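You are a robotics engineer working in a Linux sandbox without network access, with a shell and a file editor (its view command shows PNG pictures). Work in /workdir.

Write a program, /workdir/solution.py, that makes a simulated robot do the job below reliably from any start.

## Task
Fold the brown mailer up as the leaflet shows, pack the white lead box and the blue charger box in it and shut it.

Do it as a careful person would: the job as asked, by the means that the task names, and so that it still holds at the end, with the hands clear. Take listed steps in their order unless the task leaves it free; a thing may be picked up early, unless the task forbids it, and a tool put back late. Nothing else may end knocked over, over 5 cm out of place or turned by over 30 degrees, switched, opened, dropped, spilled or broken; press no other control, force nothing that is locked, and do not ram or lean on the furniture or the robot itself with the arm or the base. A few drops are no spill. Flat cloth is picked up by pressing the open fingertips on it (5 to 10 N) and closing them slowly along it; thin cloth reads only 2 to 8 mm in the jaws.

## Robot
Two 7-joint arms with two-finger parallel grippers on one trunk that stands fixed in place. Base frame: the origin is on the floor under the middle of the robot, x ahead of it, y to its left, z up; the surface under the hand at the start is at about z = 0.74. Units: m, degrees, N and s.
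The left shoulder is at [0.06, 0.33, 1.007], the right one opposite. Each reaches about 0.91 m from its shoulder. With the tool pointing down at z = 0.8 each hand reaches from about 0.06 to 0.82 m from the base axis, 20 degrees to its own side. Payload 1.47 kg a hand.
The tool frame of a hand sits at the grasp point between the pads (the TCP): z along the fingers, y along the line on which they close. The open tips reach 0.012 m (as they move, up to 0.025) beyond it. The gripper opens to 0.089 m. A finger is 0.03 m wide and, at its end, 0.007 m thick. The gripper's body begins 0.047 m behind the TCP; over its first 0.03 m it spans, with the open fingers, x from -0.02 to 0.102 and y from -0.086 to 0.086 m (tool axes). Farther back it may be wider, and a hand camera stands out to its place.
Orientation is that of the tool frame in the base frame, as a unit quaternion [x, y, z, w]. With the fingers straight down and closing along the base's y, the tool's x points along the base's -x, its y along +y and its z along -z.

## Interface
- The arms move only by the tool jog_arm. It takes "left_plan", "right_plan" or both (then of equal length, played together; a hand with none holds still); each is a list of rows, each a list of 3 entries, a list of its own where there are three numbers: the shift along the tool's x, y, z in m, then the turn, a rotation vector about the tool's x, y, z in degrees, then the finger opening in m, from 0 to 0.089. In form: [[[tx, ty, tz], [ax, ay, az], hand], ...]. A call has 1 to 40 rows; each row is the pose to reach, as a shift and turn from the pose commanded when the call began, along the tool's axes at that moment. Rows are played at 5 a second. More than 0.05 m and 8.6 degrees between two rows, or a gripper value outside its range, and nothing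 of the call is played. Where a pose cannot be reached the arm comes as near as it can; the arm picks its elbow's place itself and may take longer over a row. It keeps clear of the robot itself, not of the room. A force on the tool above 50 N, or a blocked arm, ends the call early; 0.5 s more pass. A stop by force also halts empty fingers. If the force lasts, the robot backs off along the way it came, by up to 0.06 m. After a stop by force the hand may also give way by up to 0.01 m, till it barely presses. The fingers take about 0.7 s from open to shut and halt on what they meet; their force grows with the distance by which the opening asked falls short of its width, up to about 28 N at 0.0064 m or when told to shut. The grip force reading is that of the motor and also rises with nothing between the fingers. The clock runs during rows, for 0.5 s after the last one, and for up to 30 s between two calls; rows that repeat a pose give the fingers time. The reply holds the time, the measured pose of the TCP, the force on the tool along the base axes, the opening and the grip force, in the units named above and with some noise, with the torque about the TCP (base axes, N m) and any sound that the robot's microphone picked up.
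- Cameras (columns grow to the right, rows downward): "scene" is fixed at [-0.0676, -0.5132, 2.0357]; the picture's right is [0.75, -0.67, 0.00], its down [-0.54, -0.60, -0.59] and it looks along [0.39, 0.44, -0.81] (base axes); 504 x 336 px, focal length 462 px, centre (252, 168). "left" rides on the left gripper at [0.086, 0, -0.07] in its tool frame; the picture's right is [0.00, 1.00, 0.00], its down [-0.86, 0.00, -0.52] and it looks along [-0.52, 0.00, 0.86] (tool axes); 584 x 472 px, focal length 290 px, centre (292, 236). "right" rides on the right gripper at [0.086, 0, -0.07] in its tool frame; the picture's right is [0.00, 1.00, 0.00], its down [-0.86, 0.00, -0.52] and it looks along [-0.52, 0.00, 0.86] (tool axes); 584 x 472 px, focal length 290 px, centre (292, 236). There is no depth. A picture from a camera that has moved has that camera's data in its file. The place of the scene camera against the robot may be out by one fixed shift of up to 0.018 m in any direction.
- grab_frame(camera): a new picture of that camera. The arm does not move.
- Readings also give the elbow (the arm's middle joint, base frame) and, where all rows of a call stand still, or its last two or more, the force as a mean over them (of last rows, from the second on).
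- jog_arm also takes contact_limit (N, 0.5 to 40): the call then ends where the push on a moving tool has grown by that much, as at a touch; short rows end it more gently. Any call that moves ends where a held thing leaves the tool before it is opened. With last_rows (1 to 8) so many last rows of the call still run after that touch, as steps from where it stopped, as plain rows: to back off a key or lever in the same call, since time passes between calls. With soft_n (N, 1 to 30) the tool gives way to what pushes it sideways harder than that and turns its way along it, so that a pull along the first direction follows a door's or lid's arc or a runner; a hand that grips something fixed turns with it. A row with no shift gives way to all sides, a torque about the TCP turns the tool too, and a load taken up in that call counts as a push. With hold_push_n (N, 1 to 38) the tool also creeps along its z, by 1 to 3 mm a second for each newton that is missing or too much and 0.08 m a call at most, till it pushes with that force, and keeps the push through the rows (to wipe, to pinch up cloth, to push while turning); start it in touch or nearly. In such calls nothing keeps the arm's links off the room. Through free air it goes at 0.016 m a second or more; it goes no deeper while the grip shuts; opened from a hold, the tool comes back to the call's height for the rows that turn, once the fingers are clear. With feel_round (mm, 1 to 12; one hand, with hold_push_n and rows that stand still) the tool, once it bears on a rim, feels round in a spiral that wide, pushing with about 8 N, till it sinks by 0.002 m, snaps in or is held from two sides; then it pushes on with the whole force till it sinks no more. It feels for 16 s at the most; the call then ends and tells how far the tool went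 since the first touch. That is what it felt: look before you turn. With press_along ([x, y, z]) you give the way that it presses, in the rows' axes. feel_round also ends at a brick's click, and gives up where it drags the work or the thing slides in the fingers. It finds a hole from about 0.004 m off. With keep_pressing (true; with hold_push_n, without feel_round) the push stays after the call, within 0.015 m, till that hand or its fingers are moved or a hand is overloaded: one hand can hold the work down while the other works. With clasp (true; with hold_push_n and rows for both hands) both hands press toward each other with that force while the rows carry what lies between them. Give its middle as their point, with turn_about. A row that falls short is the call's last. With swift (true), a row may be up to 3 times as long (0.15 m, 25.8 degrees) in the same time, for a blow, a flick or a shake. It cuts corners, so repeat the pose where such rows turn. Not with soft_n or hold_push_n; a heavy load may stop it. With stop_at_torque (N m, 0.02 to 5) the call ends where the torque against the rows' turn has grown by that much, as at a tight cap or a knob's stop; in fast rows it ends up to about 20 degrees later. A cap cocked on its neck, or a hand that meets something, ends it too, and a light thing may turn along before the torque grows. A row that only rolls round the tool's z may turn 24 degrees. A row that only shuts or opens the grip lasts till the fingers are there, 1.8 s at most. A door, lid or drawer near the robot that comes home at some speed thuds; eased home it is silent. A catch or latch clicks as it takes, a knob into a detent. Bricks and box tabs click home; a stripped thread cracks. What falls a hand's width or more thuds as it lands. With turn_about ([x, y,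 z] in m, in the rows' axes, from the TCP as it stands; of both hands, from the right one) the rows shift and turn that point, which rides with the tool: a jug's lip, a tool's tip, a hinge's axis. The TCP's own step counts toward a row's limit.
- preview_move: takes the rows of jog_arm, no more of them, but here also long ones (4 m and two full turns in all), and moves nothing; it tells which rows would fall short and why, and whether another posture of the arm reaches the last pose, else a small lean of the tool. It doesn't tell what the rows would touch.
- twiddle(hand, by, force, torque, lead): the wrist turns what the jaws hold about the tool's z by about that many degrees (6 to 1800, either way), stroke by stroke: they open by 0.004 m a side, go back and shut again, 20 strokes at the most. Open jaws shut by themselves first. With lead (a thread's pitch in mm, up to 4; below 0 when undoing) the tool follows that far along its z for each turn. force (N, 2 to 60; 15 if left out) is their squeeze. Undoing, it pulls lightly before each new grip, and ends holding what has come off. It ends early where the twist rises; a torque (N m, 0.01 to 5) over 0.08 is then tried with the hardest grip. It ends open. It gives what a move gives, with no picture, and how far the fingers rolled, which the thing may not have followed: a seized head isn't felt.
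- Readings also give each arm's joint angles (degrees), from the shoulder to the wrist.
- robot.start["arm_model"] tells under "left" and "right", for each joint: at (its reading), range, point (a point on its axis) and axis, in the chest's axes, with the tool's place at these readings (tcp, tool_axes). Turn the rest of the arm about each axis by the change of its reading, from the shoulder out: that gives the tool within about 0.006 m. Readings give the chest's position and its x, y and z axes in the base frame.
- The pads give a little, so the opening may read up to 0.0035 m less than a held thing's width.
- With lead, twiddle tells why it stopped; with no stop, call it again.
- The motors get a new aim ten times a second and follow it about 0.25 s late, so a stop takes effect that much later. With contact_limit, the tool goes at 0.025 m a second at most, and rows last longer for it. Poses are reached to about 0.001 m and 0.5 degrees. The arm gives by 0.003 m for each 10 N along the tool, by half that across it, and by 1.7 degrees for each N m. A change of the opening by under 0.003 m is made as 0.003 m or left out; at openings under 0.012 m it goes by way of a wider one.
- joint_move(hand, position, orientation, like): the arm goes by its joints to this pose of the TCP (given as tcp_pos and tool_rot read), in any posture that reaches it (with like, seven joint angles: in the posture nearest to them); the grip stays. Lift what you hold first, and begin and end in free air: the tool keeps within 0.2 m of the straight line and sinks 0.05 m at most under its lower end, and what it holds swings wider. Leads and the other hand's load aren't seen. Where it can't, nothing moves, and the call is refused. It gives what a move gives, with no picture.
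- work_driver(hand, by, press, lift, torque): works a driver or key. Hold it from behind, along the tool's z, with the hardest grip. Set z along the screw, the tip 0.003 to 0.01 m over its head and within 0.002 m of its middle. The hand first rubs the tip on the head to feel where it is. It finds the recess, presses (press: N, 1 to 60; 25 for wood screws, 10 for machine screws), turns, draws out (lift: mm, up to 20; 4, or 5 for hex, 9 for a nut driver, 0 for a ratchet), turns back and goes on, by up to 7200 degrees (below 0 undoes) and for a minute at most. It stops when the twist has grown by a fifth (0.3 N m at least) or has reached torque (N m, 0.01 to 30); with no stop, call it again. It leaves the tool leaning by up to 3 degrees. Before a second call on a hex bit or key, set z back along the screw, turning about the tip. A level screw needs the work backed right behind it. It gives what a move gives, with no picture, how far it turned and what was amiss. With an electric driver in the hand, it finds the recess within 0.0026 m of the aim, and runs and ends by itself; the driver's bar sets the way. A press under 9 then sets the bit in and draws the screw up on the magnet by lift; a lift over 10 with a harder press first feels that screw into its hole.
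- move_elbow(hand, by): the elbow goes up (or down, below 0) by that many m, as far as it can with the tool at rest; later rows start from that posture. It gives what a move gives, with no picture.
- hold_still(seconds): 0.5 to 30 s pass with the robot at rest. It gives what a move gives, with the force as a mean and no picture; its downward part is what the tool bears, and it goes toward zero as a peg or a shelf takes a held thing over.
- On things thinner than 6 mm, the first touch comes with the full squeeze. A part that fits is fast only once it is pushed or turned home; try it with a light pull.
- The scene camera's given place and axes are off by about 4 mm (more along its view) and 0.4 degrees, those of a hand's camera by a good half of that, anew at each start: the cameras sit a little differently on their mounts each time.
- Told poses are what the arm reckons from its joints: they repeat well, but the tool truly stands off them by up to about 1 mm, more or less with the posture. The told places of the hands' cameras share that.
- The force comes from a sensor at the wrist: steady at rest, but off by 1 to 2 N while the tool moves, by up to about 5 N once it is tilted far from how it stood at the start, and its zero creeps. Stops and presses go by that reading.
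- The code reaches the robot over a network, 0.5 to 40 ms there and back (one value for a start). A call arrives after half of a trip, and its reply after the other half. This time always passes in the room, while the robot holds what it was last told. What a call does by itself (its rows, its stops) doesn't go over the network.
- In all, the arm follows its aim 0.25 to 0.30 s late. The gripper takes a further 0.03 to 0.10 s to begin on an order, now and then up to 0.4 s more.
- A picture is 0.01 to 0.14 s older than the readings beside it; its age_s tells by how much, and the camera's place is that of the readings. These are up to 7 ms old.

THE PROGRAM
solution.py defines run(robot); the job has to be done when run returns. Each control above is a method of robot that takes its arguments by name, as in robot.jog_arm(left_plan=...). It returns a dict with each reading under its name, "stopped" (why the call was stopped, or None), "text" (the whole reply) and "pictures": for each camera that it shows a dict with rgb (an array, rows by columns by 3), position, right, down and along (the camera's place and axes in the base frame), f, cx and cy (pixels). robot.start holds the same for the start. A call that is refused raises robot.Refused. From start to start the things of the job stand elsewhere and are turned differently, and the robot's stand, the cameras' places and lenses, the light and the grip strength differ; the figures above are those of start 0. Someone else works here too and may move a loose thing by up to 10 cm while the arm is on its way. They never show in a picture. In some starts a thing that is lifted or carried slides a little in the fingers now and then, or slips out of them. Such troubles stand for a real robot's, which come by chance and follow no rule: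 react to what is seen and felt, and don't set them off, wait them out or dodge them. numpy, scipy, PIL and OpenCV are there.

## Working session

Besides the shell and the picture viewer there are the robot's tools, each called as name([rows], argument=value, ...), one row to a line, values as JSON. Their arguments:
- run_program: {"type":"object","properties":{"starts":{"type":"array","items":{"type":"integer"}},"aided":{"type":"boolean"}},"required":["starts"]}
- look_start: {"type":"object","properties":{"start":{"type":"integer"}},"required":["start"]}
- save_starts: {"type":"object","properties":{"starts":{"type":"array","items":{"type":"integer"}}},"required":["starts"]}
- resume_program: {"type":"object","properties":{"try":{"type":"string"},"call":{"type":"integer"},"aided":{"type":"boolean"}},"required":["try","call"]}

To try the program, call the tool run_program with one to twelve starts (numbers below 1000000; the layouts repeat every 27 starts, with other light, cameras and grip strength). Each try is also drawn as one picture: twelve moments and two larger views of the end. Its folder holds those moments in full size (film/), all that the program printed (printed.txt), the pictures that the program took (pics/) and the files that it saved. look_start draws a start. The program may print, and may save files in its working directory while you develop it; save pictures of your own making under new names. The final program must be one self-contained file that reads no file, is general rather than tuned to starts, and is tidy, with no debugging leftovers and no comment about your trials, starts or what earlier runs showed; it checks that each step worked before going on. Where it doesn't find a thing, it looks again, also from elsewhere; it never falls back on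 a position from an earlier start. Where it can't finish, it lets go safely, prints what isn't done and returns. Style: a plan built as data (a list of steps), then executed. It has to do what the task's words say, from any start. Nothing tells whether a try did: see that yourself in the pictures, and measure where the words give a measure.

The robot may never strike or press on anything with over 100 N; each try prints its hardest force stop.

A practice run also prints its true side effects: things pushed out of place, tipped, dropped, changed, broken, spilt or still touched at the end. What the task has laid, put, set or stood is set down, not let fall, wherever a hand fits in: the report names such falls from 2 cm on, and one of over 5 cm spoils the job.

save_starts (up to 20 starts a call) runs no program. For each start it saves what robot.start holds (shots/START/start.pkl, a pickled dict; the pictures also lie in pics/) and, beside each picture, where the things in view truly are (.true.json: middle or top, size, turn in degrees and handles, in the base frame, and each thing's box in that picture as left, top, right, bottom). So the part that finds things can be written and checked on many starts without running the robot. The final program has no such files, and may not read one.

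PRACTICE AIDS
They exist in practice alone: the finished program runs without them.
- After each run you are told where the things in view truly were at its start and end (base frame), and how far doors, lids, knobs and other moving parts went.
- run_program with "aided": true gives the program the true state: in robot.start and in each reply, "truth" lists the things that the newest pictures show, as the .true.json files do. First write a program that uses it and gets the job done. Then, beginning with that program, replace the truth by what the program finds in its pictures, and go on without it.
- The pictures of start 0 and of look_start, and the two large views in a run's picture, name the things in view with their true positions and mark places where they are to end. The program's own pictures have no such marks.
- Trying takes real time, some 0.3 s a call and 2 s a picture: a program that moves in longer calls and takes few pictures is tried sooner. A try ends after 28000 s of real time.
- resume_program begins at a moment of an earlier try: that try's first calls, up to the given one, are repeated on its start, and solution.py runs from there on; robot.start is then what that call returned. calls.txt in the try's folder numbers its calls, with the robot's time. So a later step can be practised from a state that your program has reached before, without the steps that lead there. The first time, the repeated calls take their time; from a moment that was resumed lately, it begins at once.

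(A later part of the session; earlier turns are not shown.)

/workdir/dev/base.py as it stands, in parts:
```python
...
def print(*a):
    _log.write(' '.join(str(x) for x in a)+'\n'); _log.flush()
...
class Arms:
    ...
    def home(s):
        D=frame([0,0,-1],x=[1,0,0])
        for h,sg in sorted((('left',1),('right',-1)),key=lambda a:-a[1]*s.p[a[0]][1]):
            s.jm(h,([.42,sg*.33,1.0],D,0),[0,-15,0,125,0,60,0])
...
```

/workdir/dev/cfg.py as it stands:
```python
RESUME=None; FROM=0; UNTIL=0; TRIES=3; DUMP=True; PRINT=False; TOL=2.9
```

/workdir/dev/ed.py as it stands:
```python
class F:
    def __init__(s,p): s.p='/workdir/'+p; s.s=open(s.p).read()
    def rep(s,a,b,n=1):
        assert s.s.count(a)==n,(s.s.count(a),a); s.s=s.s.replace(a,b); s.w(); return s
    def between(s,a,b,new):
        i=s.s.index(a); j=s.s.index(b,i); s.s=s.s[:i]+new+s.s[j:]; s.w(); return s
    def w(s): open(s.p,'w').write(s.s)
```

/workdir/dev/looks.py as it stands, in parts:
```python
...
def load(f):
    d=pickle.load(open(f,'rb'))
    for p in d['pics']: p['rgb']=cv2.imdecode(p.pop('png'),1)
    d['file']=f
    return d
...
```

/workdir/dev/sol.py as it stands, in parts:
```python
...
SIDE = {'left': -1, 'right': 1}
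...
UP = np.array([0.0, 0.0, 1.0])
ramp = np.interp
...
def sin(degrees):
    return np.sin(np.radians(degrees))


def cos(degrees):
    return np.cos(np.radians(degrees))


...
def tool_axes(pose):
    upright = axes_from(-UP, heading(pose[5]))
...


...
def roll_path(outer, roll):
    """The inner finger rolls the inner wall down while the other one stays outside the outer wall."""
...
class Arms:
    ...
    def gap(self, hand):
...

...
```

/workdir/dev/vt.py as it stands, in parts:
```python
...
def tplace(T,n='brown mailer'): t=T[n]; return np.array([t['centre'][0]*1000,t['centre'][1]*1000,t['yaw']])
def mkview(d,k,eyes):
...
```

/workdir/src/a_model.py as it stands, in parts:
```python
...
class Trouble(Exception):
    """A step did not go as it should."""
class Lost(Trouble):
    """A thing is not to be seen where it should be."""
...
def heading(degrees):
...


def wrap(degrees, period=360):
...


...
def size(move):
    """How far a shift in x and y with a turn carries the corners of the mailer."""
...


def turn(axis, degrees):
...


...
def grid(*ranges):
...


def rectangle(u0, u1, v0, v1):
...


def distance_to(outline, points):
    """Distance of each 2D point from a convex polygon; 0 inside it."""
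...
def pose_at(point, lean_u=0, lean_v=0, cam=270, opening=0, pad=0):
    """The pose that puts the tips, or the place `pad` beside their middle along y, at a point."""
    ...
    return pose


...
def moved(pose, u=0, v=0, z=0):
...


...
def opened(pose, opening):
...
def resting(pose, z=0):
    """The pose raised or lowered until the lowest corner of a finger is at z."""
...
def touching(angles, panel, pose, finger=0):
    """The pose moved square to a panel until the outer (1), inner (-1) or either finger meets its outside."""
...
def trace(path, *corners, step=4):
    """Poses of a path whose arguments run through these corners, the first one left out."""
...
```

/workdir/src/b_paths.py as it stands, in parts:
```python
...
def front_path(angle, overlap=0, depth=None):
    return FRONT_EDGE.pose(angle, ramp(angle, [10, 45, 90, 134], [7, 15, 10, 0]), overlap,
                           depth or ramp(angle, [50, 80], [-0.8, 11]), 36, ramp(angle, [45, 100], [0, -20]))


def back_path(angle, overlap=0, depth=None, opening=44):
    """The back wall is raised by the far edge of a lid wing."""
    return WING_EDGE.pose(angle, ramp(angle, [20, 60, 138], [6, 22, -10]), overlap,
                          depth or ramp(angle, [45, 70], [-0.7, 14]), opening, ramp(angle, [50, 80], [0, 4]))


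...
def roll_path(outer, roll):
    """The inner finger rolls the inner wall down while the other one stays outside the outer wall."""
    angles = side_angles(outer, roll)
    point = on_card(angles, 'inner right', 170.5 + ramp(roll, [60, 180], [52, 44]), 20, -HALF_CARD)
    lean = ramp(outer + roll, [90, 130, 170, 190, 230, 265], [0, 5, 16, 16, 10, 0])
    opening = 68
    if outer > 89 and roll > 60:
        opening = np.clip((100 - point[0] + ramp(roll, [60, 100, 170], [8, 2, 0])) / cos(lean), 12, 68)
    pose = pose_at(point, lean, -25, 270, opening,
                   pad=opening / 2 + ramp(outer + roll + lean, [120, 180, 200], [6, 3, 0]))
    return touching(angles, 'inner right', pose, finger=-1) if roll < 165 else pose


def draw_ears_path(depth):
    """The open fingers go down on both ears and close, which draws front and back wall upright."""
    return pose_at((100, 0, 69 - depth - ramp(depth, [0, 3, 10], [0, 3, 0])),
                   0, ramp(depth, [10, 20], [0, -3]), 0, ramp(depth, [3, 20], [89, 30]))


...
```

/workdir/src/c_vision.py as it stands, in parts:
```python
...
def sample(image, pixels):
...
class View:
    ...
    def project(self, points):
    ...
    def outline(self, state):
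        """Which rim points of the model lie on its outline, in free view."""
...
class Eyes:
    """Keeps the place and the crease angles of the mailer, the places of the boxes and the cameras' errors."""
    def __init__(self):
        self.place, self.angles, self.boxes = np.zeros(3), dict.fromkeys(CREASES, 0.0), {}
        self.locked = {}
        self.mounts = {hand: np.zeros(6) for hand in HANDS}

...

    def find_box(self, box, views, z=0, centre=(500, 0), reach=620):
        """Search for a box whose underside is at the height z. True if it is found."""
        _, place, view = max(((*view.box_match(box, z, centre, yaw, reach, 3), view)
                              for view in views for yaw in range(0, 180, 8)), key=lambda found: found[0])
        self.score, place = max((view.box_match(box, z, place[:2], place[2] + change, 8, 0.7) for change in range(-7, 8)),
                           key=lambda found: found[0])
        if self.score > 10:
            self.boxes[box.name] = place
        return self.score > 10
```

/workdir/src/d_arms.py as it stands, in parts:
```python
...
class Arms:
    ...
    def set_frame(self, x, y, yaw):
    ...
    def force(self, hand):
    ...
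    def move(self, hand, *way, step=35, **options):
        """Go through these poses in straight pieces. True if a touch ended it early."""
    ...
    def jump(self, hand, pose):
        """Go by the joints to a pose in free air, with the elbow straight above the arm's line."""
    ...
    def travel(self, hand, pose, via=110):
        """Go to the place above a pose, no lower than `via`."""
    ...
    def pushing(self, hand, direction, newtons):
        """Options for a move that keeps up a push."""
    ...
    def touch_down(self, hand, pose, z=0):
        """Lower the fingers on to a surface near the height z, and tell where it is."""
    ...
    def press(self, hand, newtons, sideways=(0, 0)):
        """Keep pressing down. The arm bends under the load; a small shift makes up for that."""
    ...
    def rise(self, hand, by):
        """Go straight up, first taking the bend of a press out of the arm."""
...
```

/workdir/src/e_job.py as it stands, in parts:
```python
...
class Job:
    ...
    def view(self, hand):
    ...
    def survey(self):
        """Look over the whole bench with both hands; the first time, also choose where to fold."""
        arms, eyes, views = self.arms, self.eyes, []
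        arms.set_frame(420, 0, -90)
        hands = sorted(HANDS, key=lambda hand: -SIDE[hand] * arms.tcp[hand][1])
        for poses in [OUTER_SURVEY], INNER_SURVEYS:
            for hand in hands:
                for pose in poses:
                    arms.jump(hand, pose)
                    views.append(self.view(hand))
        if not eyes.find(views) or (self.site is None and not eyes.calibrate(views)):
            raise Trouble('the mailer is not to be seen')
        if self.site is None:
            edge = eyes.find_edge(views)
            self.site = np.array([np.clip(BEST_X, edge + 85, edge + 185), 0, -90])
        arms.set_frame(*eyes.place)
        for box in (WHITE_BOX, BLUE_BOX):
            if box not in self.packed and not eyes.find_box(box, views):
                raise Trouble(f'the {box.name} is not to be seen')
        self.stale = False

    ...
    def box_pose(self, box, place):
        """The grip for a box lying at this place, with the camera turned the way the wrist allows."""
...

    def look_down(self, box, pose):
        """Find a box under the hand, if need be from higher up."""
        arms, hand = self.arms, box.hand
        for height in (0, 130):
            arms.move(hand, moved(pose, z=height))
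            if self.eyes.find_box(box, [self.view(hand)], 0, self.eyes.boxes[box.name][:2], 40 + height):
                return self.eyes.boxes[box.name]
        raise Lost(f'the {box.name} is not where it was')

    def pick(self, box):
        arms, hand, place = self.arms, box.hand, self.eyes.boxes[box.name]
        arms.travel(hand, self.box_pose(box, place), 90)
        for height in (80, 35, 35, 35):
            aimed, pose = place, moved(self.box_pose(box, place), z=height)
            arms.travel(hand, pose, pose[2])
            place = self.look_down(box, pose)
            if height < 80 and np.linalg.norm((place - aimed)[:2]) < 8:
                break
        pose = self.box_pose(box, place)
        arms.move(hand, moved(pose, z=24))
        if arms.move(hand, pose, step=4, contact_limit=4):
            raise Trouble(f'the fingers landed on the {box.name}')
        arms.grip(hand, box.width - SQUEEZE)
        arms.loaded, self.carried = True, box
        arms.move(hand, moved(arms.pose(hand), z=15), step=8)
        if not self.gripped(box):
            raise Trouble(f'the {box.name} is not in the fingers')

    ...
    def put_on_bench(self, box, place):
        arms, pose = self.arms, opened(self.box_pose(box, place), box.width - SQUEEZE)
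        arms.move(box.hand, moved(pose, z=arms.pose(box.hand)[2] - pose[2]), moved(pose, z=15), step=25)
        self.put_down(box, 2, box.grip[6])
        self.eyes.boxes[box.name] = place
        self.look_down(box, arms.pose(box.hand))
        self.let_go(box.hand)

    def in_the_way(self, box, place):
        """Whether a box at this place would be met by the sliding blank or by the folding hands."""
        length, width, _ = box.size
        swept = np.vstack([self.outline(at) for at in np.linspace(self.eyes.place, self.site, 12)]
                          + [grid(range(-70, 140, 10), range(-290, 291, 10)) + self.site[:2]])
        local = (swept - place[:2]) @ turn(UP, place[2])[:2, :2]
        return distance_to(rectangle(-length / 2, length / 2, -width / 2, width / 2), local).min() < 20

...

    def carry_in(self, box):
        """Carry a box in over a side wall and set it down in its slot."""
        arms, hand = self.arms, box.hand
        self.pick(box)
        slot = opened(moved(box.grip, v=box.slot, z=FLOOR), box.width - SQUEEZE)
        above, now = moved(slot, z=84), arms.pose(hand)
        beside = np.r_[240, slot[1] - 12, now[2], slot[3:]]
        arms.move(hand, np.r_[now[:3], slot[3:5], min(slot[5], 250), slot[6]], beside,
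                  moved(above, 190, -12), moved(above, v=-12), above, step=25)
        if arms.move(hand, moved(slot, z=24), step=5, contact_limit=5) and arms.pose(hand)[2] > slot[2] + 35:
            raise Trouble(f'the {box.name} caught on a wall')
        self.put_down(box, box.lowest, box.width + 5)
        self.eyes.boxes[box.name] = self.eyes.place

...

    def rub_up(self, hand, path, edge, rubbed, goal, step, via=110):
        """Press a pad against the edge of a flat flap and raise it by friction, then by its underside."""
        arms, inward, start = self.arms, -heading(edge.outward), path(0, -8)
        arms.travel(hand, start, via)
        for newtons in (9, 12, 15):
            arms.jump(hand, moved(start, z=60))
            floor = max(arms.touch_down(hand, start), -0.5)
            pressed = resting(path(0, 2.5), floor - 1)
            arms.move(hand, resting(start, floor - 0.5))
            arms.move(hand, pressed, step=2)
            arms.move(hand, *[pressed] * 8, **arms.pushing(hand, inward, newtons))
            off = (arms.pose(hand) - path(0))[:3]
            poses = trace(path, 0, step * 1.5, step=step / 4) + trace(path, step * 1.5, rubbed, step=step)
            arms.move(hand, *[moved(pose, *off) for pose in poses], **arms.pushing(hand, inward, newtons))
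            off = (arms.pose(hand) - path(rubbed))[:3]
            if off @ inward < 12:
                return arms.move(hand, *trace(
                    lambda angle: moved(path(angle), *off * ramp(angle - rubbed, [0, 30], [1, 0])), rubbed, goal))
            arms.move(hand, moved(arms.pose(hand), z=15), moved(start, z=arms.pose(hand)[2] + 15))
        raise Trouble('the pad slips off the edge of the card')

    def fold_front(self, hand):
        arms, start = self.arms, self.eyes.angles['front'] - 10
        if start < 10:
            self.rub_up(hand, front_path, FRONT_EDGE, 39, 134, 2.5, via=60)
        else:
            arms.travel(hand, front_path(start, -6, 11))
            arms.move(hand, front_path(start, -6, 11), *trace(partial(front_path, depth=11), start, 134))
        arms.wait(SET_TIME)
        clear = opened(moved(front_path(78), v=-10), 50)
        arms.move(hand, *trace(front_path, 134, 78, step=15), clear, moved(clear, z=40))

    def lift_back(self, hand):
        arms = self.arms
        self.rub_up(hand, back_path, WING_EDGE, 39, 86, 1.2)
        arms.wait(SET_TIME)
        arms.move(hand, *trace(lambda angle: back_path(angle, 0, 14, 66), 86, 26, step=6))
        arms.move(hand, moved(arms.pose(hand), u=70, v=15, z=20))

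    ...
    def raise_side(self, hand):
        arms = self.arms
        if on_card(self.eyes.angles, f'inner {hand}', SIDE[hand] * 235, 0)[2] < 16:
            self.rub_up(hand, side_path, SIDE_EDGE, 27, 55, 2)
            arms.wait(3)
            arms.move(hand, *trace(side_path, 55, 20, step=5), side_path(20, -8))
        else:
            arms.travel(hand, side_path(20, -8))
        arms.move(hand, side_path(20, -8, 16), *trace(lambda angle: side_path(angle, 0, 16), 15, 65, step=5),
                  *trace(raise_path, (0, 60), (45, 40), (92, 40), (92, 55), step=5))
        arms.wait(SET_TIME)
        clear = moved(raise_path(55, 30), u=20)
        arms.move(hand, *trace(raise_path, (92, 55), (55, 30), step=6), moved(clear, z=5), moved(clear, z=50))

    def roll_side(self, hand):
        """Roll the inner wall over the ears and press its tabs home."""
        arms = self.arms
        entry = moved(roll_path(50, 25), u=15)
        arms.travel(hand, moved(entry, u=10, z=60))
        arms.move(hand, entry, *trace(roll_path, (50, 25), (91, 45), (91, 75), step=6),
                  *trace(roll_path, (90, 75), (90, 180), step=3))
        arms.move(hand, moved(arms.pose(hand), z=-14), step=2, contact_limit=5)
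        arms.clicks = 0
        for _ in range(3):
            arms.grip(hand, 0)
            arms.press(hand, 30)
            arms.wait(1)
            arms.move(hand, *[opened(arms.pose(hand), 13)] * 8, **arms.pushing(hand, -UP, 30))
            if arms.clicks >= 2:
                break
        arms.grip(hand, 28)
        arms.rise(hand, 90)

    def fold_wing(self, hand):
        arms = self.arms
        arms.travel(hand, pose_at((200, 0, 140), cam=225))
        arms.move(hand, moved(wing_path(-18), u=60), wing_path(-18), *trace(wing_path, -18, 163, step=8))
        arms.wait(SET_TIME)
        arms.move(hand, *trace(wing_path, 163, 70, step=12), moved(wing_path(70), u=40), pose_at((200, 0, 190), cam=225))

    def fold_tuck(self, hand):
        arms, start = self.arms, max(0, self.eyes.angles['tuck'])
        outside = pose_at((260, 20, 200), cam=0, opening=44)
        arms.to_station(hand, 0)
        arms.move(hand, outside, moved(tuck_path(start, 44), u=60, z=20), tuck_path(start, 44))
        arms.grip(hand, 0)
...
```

View /tmp/m.png

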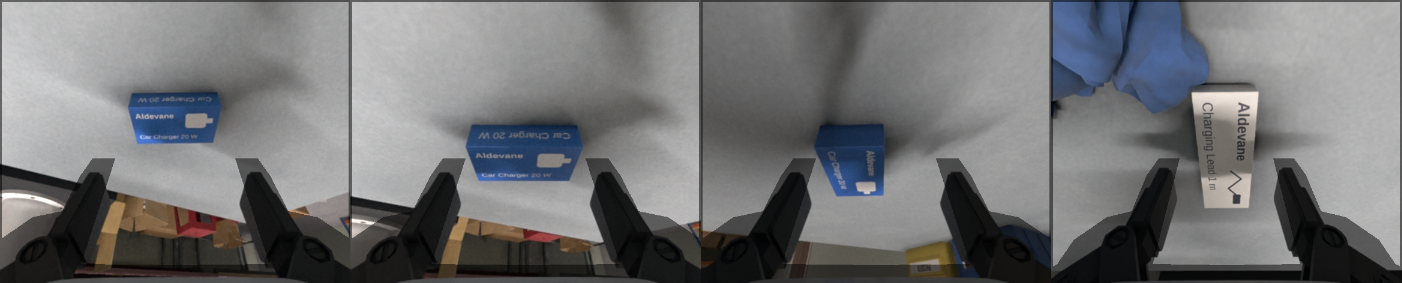

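```bash
cd /workdir && python3 - <<'E'
import sys; sys.path.insert(0,'dev')
from sol import *
np.set_printoptions(precision=1,suppress=True,linewidth=200)
for r in (75,90,105,120,135,145,155,165,170,175,180):
    p=roll_path(90,r); y=tool_axes(p)[:,1]; y=y*np.sign(y[0]); print(r,p,'inner tip',(p[:3]-y*p[6]/2),'outer',(p[:3]+y*p[6]/2))
E
grep -n 'click' runs/070_start2/log.txt runs/065_start0/log.txt | cut -c1-140;  sed -n '/^277 /,/^282 /p' runs/070_start2/log.txt | cut -c1-150
```

```text
75 [ 78.9  21.9  82.2  14.6 -25.  270.   65. ] inner tip [47.4 20.2 90.2] outer [110.3  23.7  74.3]
90 [ 72.9  22.   67.6  16.  -25.  270.   64.9] inner tip [41.7 20.  76.2] outer [104.1  23.9  58.9]
105 [ 71.1  21.7  53.3  15.2 -25.  270.   60.7] inner tip [41.8 20.  61. ] outer [100.4  23.4  45.6]
120 [ 72.6  21.3  41.7  13.  -25.  270.   54. ] inner tip [46.2 20.  47.6] outer [98.9 22.6 35.8]
135 [ 76.1  20.9  32.3  10.8 -25.  270.   45. ] inner tip [54.  20.  36.3] outer [98.2 21.8 28.2]
145 [ 79.4  20.6  27.5   8.6 -25.  270.   37.8] inner tip [60.7 20.  30.3] outer [98.1 21.2 24.8]
155 [ 83.3  20.3  24.5   5.7 -25.  270.   30.1] inner tip [68.3 20.  25.9] outer [98.3 20.6 23. ]
165 [ 89.   20.1  22.6   2.9 -25.  270.   22.2] inner tip [77.9 20.  23.1] outer [100.1  20.2  22.1]
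170 [ 90.9  20.   22.5   1.4 -25.  270.   18.2] inner tip [81.8 20.  22.7] outer [100.   20.1  22.3]
175 [ 92.8  20.   22.7   0.  -25.  270.   14.4] inner tip [85.6 20.  22.7] outer [100.   20.   22.7]
180 [ 95.5  20.   23.    0.  -25.  270.   12. ] inner tip [89.5 20.  23. ] outer [101.5  20.   23. ]
runs/070_start2/log.txt:277:281 t614   l[95.4 18.  12.6] F[-2.  0. 31.] o13 j[-72, 114, -127] |rF[ 1. -1.  2.] topL=86 innerL=95 wingR=0  ['
runs/070_start2/log.txt:331:334 t739   |lF[ 3. -1.  1.] r[97.3 20.7 18.5] F[ 1. -2. 28.] o10/27N j[-66, 108, -121]  ['heard: click, click']
runs/065_start0/log.txt:17:329 t653   l[94.1 18.6 14.3] F[-1.  1. 30.] o13 j[21, 8, -78] |rF[-0. -1.  3.] back=84 topL=85 innerL=96  ['heard
runs/065_start0/log.txt:61:375 t754   |lF[ 4. -1.  3.] r[95.9 18.  15.5] F[-2. 11. 31.] o10 j[15, 14, -72] topR=82 innerR=98  ['heard: click
277 t607   l[96.3 20.4 22.3] F[ 1. -0. -1.] o9/20N j[-64, 107, -127] |rF[ 1. -1.  3.] innerL=111  
278 t609   l[96.1 21.1 18.8] F[ 3.  3. 28.] o9/20N j[-66, 109, -126] |rF[ 1. -1.  3.]  
279 t610   l[96.  21.2 18.1] F[ 1. -0. 29.] o9/20N j[-66, 110, -126] |rF[ 1. -1.  3.]  
280 t612 hold  |lF[ 1. -0. 29.] |rF[ 1. -1.  3.]  
281 t614   l[95.4 18.  12.6] F[-2.  0. 31.] o13 j[-72, 114, -127] |rF[ 1. -1.  2.] topL=86 innerL=95 wingR=0  ['heard: click, click']
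282 t617   l[94.5 18.  12.4] F[-3. -0. 32.] o28 j[-72, 114, -127] |rF[ 1. -0.  3.] back=84 topL=91 innerL=90  
```

```bash
cd /workdir && python3 - <<'E'
import sys; sys.path.insert(0,'dev')
from ed import F
e=F('src/e_job.py')
e.between('    def rub_up(self','    def fold_front','''    def rub_up(self, hand, path, edge, rubbed, goal, via=110):
        """Press a pad against the edge of a flat flap and raise it by friction, then by its underside."""
        arms, inward, start = self.arms, -heading(edge.outward), path(0, -8)
        arms.travel(hand, start, via)
        arms.jump(hand, moved(start, z=60))
        for newtons in (10, 13, 16):
            floor = max(arms.touch_down(hand, start), -0.5)
            pressed = resting(path(0, 2.5), floor - 1)
            off = (pressed - path(0))[:3]
            arms.move(hand, resting(start, floor - 0.5))
            arms.move(hand, pressed, step=2)
            # The push takes a while to build up, so the pad waits on the bench for it within the same call.
            angles = np.r_[np.zeros(10), np.linspace(0, 1, 31)[1:] ** 1.3 * rubbed]
            arms.move(hand, *[moved(path(angle), *off) for angle in angles], **arms.pushing(hand, inward, newtons))
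            now = arms.pose(hand)
            if (now - path(rubbed))[:3] @ inward < 12 or np.linalg.norm(arms.force(hand)) > 2:
                onward = trace(partial(path, overlap=3), rubbed, goal)
                return arms.move(hand, *[pose for pose in onward if (pose - now)[:3] @ inward > 5], step=10)
            arms.move(hand, moved(now, z=15), moved(start, z=now[2] + 15))
        raise Trouble('the pad slips off the edge of the card')

''')
e.rep("FRONT_EDGE, 39, 134, 2.5, via=60)","FRONT_EDGE, 46, 134, via=60)")
e.rep("WING_EDGE, 39, 86, 1.2)","WING_EDGE, 45, 86)")
e.rep("SIDE_EDGE, 27, 55, 2)","SIDE_EDGE, 30, 55)")
e.rep("        if start < 10:\n","        if start < 3:\n")
e.between('    def roll_side','    def fold_wing','''    def roll_side(self, hand):
        """Roll the inner wall over the ears and press its tabs home."""
        arms, angles = self.arms, self.eyes.angles
        if angles[f'top {hand}'] + angles[f'inner {hand}'] < 75:
            entry = moved(roll_path(50, 25), u=15)
            way = trace(roll_path, (50, 25), (91, 45), (91, 75), step=6) + trace(roll_path, (90, 75), (90, 99), step=3)
        else:
            # A wall that has sprung out again is pushed upright from outside.
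            entry = pose_at((165, 20, 40), 35, -25, 270, 68, pad=-34)
            way = [moved(entry, u=-15, z=2), moved(entry, u=-40, z=12), moved(entry, u=-64, z=12), roll_path(90, 99)]
        arms.travel(hand, moved(entry, u=10, z=60))
        arms.move(hand, entry, *way, *trace(roll_path, (90, 99), (90, 150), step=3), step=20)
        for _ in range(3):
            arms.move(hand, roll_path(90, 150), *trace(roll_path, (90, 150), (90, 180), step=2))
            arms.move(hand, moved(arms.pose(hand), z=-6), step=2, contact_limit=5)
            arms.grip(hand, 0)
            if arms.gap(hand) < 13:
                break
        else:
            raise Trouble('the tabs catch on the floor')
        arms.clicks = 0
        for _ in range(3):
            arms.press(hand, 30)
            arms.move(hand, *[opened(arms.pose(hand), 13)] * 12, **arms.pushing(hand, -UP, 30))
            if arms.clicks >= 2:
                break
            arms.grip(hand, 0)
        arms.grip(hand, 28)
        arms.rise(hand, 90)

''')
e.between('    def look_down','        pose = self.box_pose(box, place)\n        arms.move(hand, moved(pose, z=24))','''    def look_down(self, box, height):
        """Find a box with the camera right above it, if need be from higher up."""
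        arms, hand, place = self.arms, box.hand, self.eyes.boxes[box.name]
        grip = self.box_pose(box, place)
        pose = pose_at(grip[:3] - 60 * heading(grip[5]), cam=grip[5], opening=grip[6])
        for z in (height, 220):
            arms.travel(hand, moved(pose, z=z), min(z, 110))
            arms.move(hand, moved(pose, z=z))
            if self.eyes.find_box(box, [self.view(hand)], 0, place[:2], z):
                return self.eyes.boxes[box.name]
        raise Lost(f'the {box.name} is not where it was')

    def pick(self, box):
        arms, hand, place = self.arms, box.hand, self.eyes.boxes[box.name]
        for height in (110, 45, 45, 45):
            aimed, place = place, self.look_down(box, height)
            if height < 110 and size(wrap(place - aimed, np.array([1e4, 1e4, 180]))) < 15:
                break
''')
e.rep("        arms.move(hand, moved(pose, z=24))\n","        arms.move(hand, moved(pose, z=45), moved(pose, z=24))\n")
e.rep("self.look_down(box, arms.pose(box.hand))","self.look_down(box, 110)")
e.between('    def in_the_way','    def carry_in','''    def clearance(self, box, place, points):
        """How far a box at this place lies from each of these points of the bench."""
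        length, width, _ = box.size
        local = (points - place[:2]) @ turn(UP, place[2])[:2, :2]
        return distance_to(rectangle(-length / 2, length / 2, -width / 2, width / 2), local)

    def move_aside(self, box):
        """Put a box on a free spot if the sliding blank or the folding hands would meet it."""
        eyes, place = self.eyes, self.eyes.boxes[box.name]
        swept = np.vstack([self.outline(at) for at in np.linspace(eyes.place, self.site, 12)]
                          + [grid(range(-70, 140, 10), range(-270, 271, 10)) + self.site[:2]])
        if self.clearance(box, place, swept).min() > 18:
            return
        taken = np.vstack([swept, eyes.taken[self.clearance(box, place, eyes.taken) > 25]])
        spots = [np.array([self.site[0] + x, -SIDE[box.hand] * y, 0])
                 for y in range(325, 560, 15) for x in (50, 20, 80, -10, 110, -40)]
        spot = max(spots, key=lambda spot: min(32, self.clearance(box, spot, taken).min()))
        self.arms.set_frame(*self.site)
        self.pick(box)
        self.put_on_bench(box, spot)
        if self.clearance(box, eyes.boxes[box.name], swept).min() < 10:
            raise Trouble(f'the {box.name} is still in the way')

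''')
e.rep('''        arms.set_frame(*eyes.place)
        for box in''','''        arms.set_frame(*eyes.place)
        eyes.find_clutter(views)
        for box in''')
c=F('src/c_vision.py')
c.rep('''    def find_box(self, box, views,''','''    def find_clutter(self, views):
        """Keep the points near the robot where no view shows bare bench."""
        points = grid(range(200, 700, 8), range(-640, 641, 8), [0])
        bare = [sample((~view.hidden & (view.rgb.min(-1) > np.maximum(80, 0.78 * view.rgb.max(-1)))).astype('f4'),
                       view.project(points)) > 0.5 for view in views]
        self.taken = points[~np.any(bare, 0), :2]

    def find_box(self, box, views,''')
c.rep("        self.locked = {}\n","        self.locked, self.taken = {}, np.zeros((0, 2))\n")
b=F('src/b_paths.py')
b.rep("depth or ramp(angle, [50, 80], [-0.8, 11])","depth or ramp(angle, [44, 70], [-0.8, 10])")
b.rep("ramp(angle, [20, 60, 138], [6, 22, -10])","ramp(angle, [15, 45, 60, 138], [6, 20, 22, -10])")
b.rep("depth or ramp(angle, [45, 70], [-0.7, 14])","depth or ramp(angle, [43, 66], [-0.7, 13])")
b.between("    lean = ramp(outer + roll, [90, 130, 170, 190, 230","def draw_ears_path",'''    lean = ramp(outer + roll, [90, 130, 170, 190, 220, 242, 270], [0, 5, 16, 16, 6, -8, 0])
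    opening = 68
    if outer > 89 and roll > 60:
        outside = 100 + ramp(roll, [60, 100, 170], [8, 2, 0]) + 43 * max(0, -sin(lean))
        opening = np.clip((outside - point[0]) / cos(lean), 12, 68)
    point[2] = max(point[2], 25)
    pose = pose_at(point, lean, -25, 270, opening,
                   pad=opening / 2 + ramp(outer + roll + lean, [120, 180, 200], [6, 3, 0]))
    return touching(angles, 'inner right', pose, finger=-1) if roll < 160 else pose


''')
b.rep('''stays outside the outer wall."""''','''stays outside the outer wall.

    Toward the end the hand turns so that the inner finger rises, which lifts the tabs over the floor."""''')
E
python3 build.py; python3 - <<'E'
import sys; sys.path.insert(0,'dev')
from vt import *
for r in (120,135,145,150,155,160,165,170,175,180):
    p=roll_path(90,r); y=tool_axes(p)[:,1]; y=y*np.sign(y[0]); print(r,p,'inner tip',(p[:3]-y*p[6]/2),'outer',(p[:3]+y*p[6]/2))
ims=[]
for r in ('066_start1','070_start7','070_start2'):
    d=load(f'runs/{r}/look001.pkl'); e=Eyes(); vs=[mkview(d,k,e) for k in range(6)]; e.place=tplace(d['T']); e.find_clutter(vs)
    im=np.full((250,640,3),255,'u1')
    for x,y in e.taken: cv2.circle(im,(int(320-y/2),int((700-x)/2)),2,(0,0,0),-1)
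    ims.append(im); ims.append(np.zeros((250,4,3),'u1')+128)
cv2.imwrite('/tmp/m.png',np.hstack(ims))
E
echo "RESUME='/workdir/runs/070_start7/st12.pkl'; FROM=12; UNTIL=0; TRIES=2; DUMP=True; PRINT=False; TOL=2.9" > dev/cfg.py
```

```text
120 [ 72.5  20.9  43.5   9.3 -25.  270.   53.4] inner tip [46.2 20.  47.7] outer [98.8 21.9 39.3]
135 [ 75.8  20.2  35.5   2.8 -25.  270.   44.2] inner tip [53.7 20.  36.6] outer [97.9 20.5 34.5]
145 [ 80.3  19.7  31.8  -3.5 -25.  270.   40.1] inner tip [60.2 20.  30.6] outer [100.3  19.5  33. ]
150 [ 83.2  19.5  30.3  -6.7 -25.  270.   39. ] inner tip [63.9 20.  28.1] outer [102.6  19.   32.5]
155 [ 85.4  19.5  28.4  -7.1 -25.  270.   35.6] inner tip [67.7 20.  26.3] outer [103.1  19.   30.6]
160 [ 89.4  19.7  26.5  -5.7 -25.  270.   30.6] inner tip [74.2 20.  25. ] outer [104.6  19.3  27.9]
165 [ 90.7  19.8  25.9  -4.3 -25.  270.   25.5] inner tip [77.9 20.  25. ] outer [103.4  19.6  26.8]
170 [ 92.   19.9  25.5  -2.9 -25.  270.   20.4] inner tip [81.8 20.  25. ] outer [102.1  19.8  26. ]
175 [ 93.4  20.   25.2  -1.4 -25.  270.   15.4] inner tip [85.6 20.  25. ] outer [101.1  19.9  25.4]
180 [ 95.5  20.   25.    0.  -25.  270.   12. ] inner tip [89.5 20.  25. ] outer [101.5  20.   25. ]
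```

View /tmp/m.png

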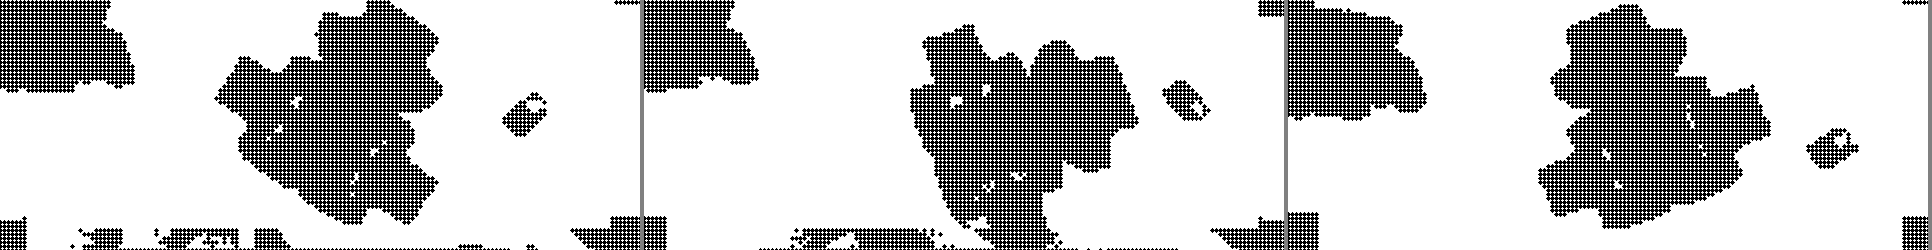

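resume_program(try="070_start7", call=410, aided=true)

```text
start 7: the program ran to its end; ended at 990 s after 58 calls; force stops 0; side effects: none; picture: runs/071_start7/film.png
truly, at the start (base frame, m): brown mailer middle [0.422, -0.045, 0.741], turned -159.0 degrees; white lead box middle [0.507, 0.277, 0.749], turned -49.0 degrees; brown mailer inside top [0.424, -0.048, 0.743], turned -159.0 degrees; blue charger box middle [0.501, -0.43, 0.751], turned -142.0 degrees; brown mailer left front ear middle [0.504, 0.083, 0.741], turned to -0.0 degrees (shut 90.0, open 0.0); brown mailer front wall middle [0.39, 0.041, 0.741], turned to 0.0 degrees (shut 90.0, open 0.0); brown mailer left outer wall middle [0.545, 0.002, 0.741], turned to -0.0 degrees (shut 90.0, open 0.0); brown mailer left wall top middle [0.578, 0.014, 0.741], turned to 0.0 degrees (shut 90.0, open 0.0); brown mailer left inner wall middle [0.611, 0.027, 0.741], turned to 0.0 degrees (shut 90.0, open 0.0); brown mailer right front ear middle [0.277, -0.003, 0.741], turned to -0.0 degrees (shut 90.0, open 0.0); brown mailer right lid wing middle [0.383, -0.254, 0.741], turned to 0.0 degrees (shut 90.0, open 0.0); brown mailer left back ear middle [0.567, -0.086, 0.741], turned to 0.0 degrees (shut 90.0, open 0.0); brown mailer right back ear middle [0.341, -0.172, 0.741], turned to 0.0 degrees (shut 90.0, open 0.0); brown mailer back wall middle [0.455, -0.13, 0.741], turned to -0.0 degrees (shut 90.0, open 0.0); brown mailer lid middle [0.486, -0.214, 0.741], turned to -0.0 degrees (shut 90.0, open 0.0); brown mailer right outer wall middle [0.3, -0.091, 0.741], turned to -0.0 degrees (shut 90.0, open 0.0)
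truly, at the end (base frame, m): brown mailer middle [0.421, -0.004, 0.741], turned -92.0 degrees; white lead box middle [0.474, 0.345, 0.749], turned -180.0 degrees; brown mailer inside top [0.425, -0.005, 0.743], turned -92.0 degrees; blue charger box middle [0.501, -0.43, 0.751], turned -142.0 degrees; brown mailer left lid wing middle [0.485, 0.104, 0.865], turned to 0.0 degrees (shut 90.0, open 0.0); brown mailer right lid wing middle [0.477, -0.118, 0.864], turned to -0.3 degrees (shut 90.0, open 0.0); brown mailer left wall top middle [0.424, 0.091, 0.807], turned to 85.8 degrees (shut 90.0, open 0.0); brown mailer right wall top middle [0.417, -0.1, 0.806], turned to 94.6 degrees (shut 90.0, open 0.0); brown mailer left outer wall middle [0.424, 0.094, 0.774], turned to 89.6 degrees (shut 90.0, open 0.0); brown mailer right outer wall middle [0.417, -0.103, 0.774], turned to 89.6 degrees (shut 90.0, open 0.0); brown mailer left inner wall middle [0.424, 0.087, 0.775], turned to 93.5 degrees (shut 90.0, open 0.0); brown mailer left back ear middle [0.457, 0.089, 0.773], turned to 89.5 degrees (shut 90.0, open 0.0); brown mailer left front ear middle [0.391, 0.092, 0.773], turned to 89.5 degrees (shut 90.0, open 0.0); brown mailer right back ear middle [0.45, -0.101, 0.773], turned to 89.5 degrees (shut 90.0, open 0.0); brown mailer tuck flap middle [0.483, -0.007, 0.95], turned to 0.2 degrees (shut 90.0, open 0.0); brown mailer lid middle [0.481, -0.007, 0.864], turned to -0.5 degrees (shut 90.0, open 0.0)
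truly, parts that move: brown mailer left front ear turns from 90 (shut) to 0 (open) degrees: -0 at the start, -0 to 147.7 on the way, 89.5 at the end; brown mailer front wall turns from 90 (shut) to 0 (open) degrees: 0 at the start, 0 to 132.5 on the way, 89.5 at the end; brown mailer left outer wall turns from 90 (shut) to 0 (open) degrees: -0 at the start, -0 to 94.2 on the way, 89.6 at the end; brown mailer left wall top turns from 90 (shut) to 0 (open) degrees: 0 at the start, -0.1 to 89.5 on the way, 85.8 at the end; brown mailer left inner wall turns from 90 (shut) to 0 (open) degrees: 0 at the start, 0 to 110.6 on the way, 93.5 at the end; brown mailer right front ear turns from 90 (shut) to 0 (open) degrees: -0 at the start, -0 to 148.4 on the way, 89.5 at the end; brown mailer right lid wing turns from 90 (shut) to 0 (open) degrees: 0 at the start, -0.6 to 3.8 on the way, -0.3 at the end; brown mailer left back ear turns from 90 (shut) to 0 (open) degrees: 0 at the start, -1.2 to 146.2 on the way, 89.5 at the end
Could not roll the right inner wall in: the top right crease stands at 5 degrees, the inner right crease stands at -6 degrees
Could not roll the right inner wall in: the top right crease stands at 8 degrees, the inner right crease stands at -6 degrees
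Not done: roll the right inner wall in; pack the white lead box; make room behind it; pack the blue charger box; turn in the right wing; turn in the left wing; crease the tuck; shut the lid
```

```bash
cd /workdir && cat > dev/G <<'E'
#!/bin/bash
# G run from to [width]: compact log lines between two steps
sed -n "/^== step $2 /,/^== step $3 /p" /workdir/runs/$1*/log.txt | grep -v ' join \|[lr]\[2\(89\|9[01]\)\.' | sed 's/|[lr]F\[[^]]*\]//; s/ j\[[^]]*\]//; s/\. / /g; s/\.\]/]/g; s/  */ /g; s/stopped in row//; s/the held thing left.*/LEFT/' | cut -c1-${4:-120}
E
chmod +x dev/G; dev/S 1; dev/G 071 12 13 | head -30
```

```text
/workdir/runs/071_start7/
12 roll the right inner wall in @410 t905 [420.  -3. -92.] fearR=90 topR=94 innerR=85
!! Could not roll the right inner wall in: the top right crease stands at 5 degrees, the inner right crease stands at -6 degrees
12 roll the right inner wall in @431 t980 [421.  -5. -92.] 
!! Could not roll the right inner wall in: the top right crease stands at 8 degrees, the inner right crease stands at -6 degrees
!! Not done: roll the right inner wall in; pack the white lead box; make room behind it; pack the blue charger box; turn in the right wing; turn in the left wing; crea
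== step 12 roll the right inner wall in from call 410
413 t874 r[231 19.8 165.1] F[-0 -1 0] o68 
414 t883 r[80.6 19.8 32.6] F[1 0 3] o40 fearR=90 topR=100 innerR=44 
415 t884 r[83.9 18.9 30.8] F[1 0 2] o40 innerR=48 
416 t888 r[93.6 20.4 28.1] F[-3 -2 8] o16/11N topR=75 innerR=97 
417 t889 r[94.3 19.6 28 ] F[-2 -1 1] o16/10N STOP 
418 t891 r[96.1 20.5 28.1] F[-1 -1 3] o9/15N innerR=108 
419 t893 r[96.3 21.3 16 ] F[-1 3 30] o10/16N topR=86 innerR=95 ['heard: click, click']
420 t897 r[96.3 18.7 12.8] F[-2 2 33] o13 topR=94 innerR=85 
421 t899 r[96.3 18.8 12.9] F[-1 1 32] o28 
422 t901 r[ 95.1 17 101.4] F[-0 -1 0] o28 
423 t904 r[ 70.7 -48.6 250.2] F[-1 -1 0] o0/16N 
 >1 follow True sh0.88 err[ 2.3 -0.5 -0.1] outerR=97/90 topR=5/94 innerR=-6/85
## 12 roll the right inner wall in @410 t905 [420 -3 -92] fearR=90 topR=94 innerR=85
## !! Could not roll the right inner wall in: the top right crease stands at 5 degrees, the inner right crease stands at
426 t907 r[ 69.2 -48.5 250.6] F[-1 -1 0] o14 
427 t908 r[ 69.2 -48.5 250.6] F[-1 -1 0] o14 
428 t911 r[288.9 -0.3 169.8] F[-0 -0 0] o0/16N 
429 t913 l[ 95.4 -26.1 45 ] F[-0 -1 -0] o34 
430 t914 l[ 96.2 -26.4 110.4] F[-0 -0 -0] o34 
== step 12 roll the right inner wall in from call 431
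432 t918 l[ 92.5 -25.5 109.7] F[-0 -0 -1] o34 
433 t921 l[ 94.5 -24.5 45.1] F[-0 -1 0] o34 
434 t923 l[ 94.5 -24.3 44.6] F[ 0 -1 -0] o10/20N 
435 t926 r[ 71.3 -49.5 248.7] F[-0 -1 0] o0/16N AT[421 -5 -92 0] 
 >2 follow True sh0.85 err[ 1.7 0 -0 ] outerR=98/90 topR=5/94 innerR=-6/85
438 t929 r[ 69.4 -51 250 ] F[-1 -0 0] o0/16N 
 >3 follow True sh0.91 err[ 2.1 0 -0 ] outerR=94/90 topR=8/94 innerR=-6/85
441 t933 r[231.9 19.6 165.5] F[-0 -1 0] o68 
442 t942 r[79.3 20 31.7] F[ 2 -0 0] o41 
```

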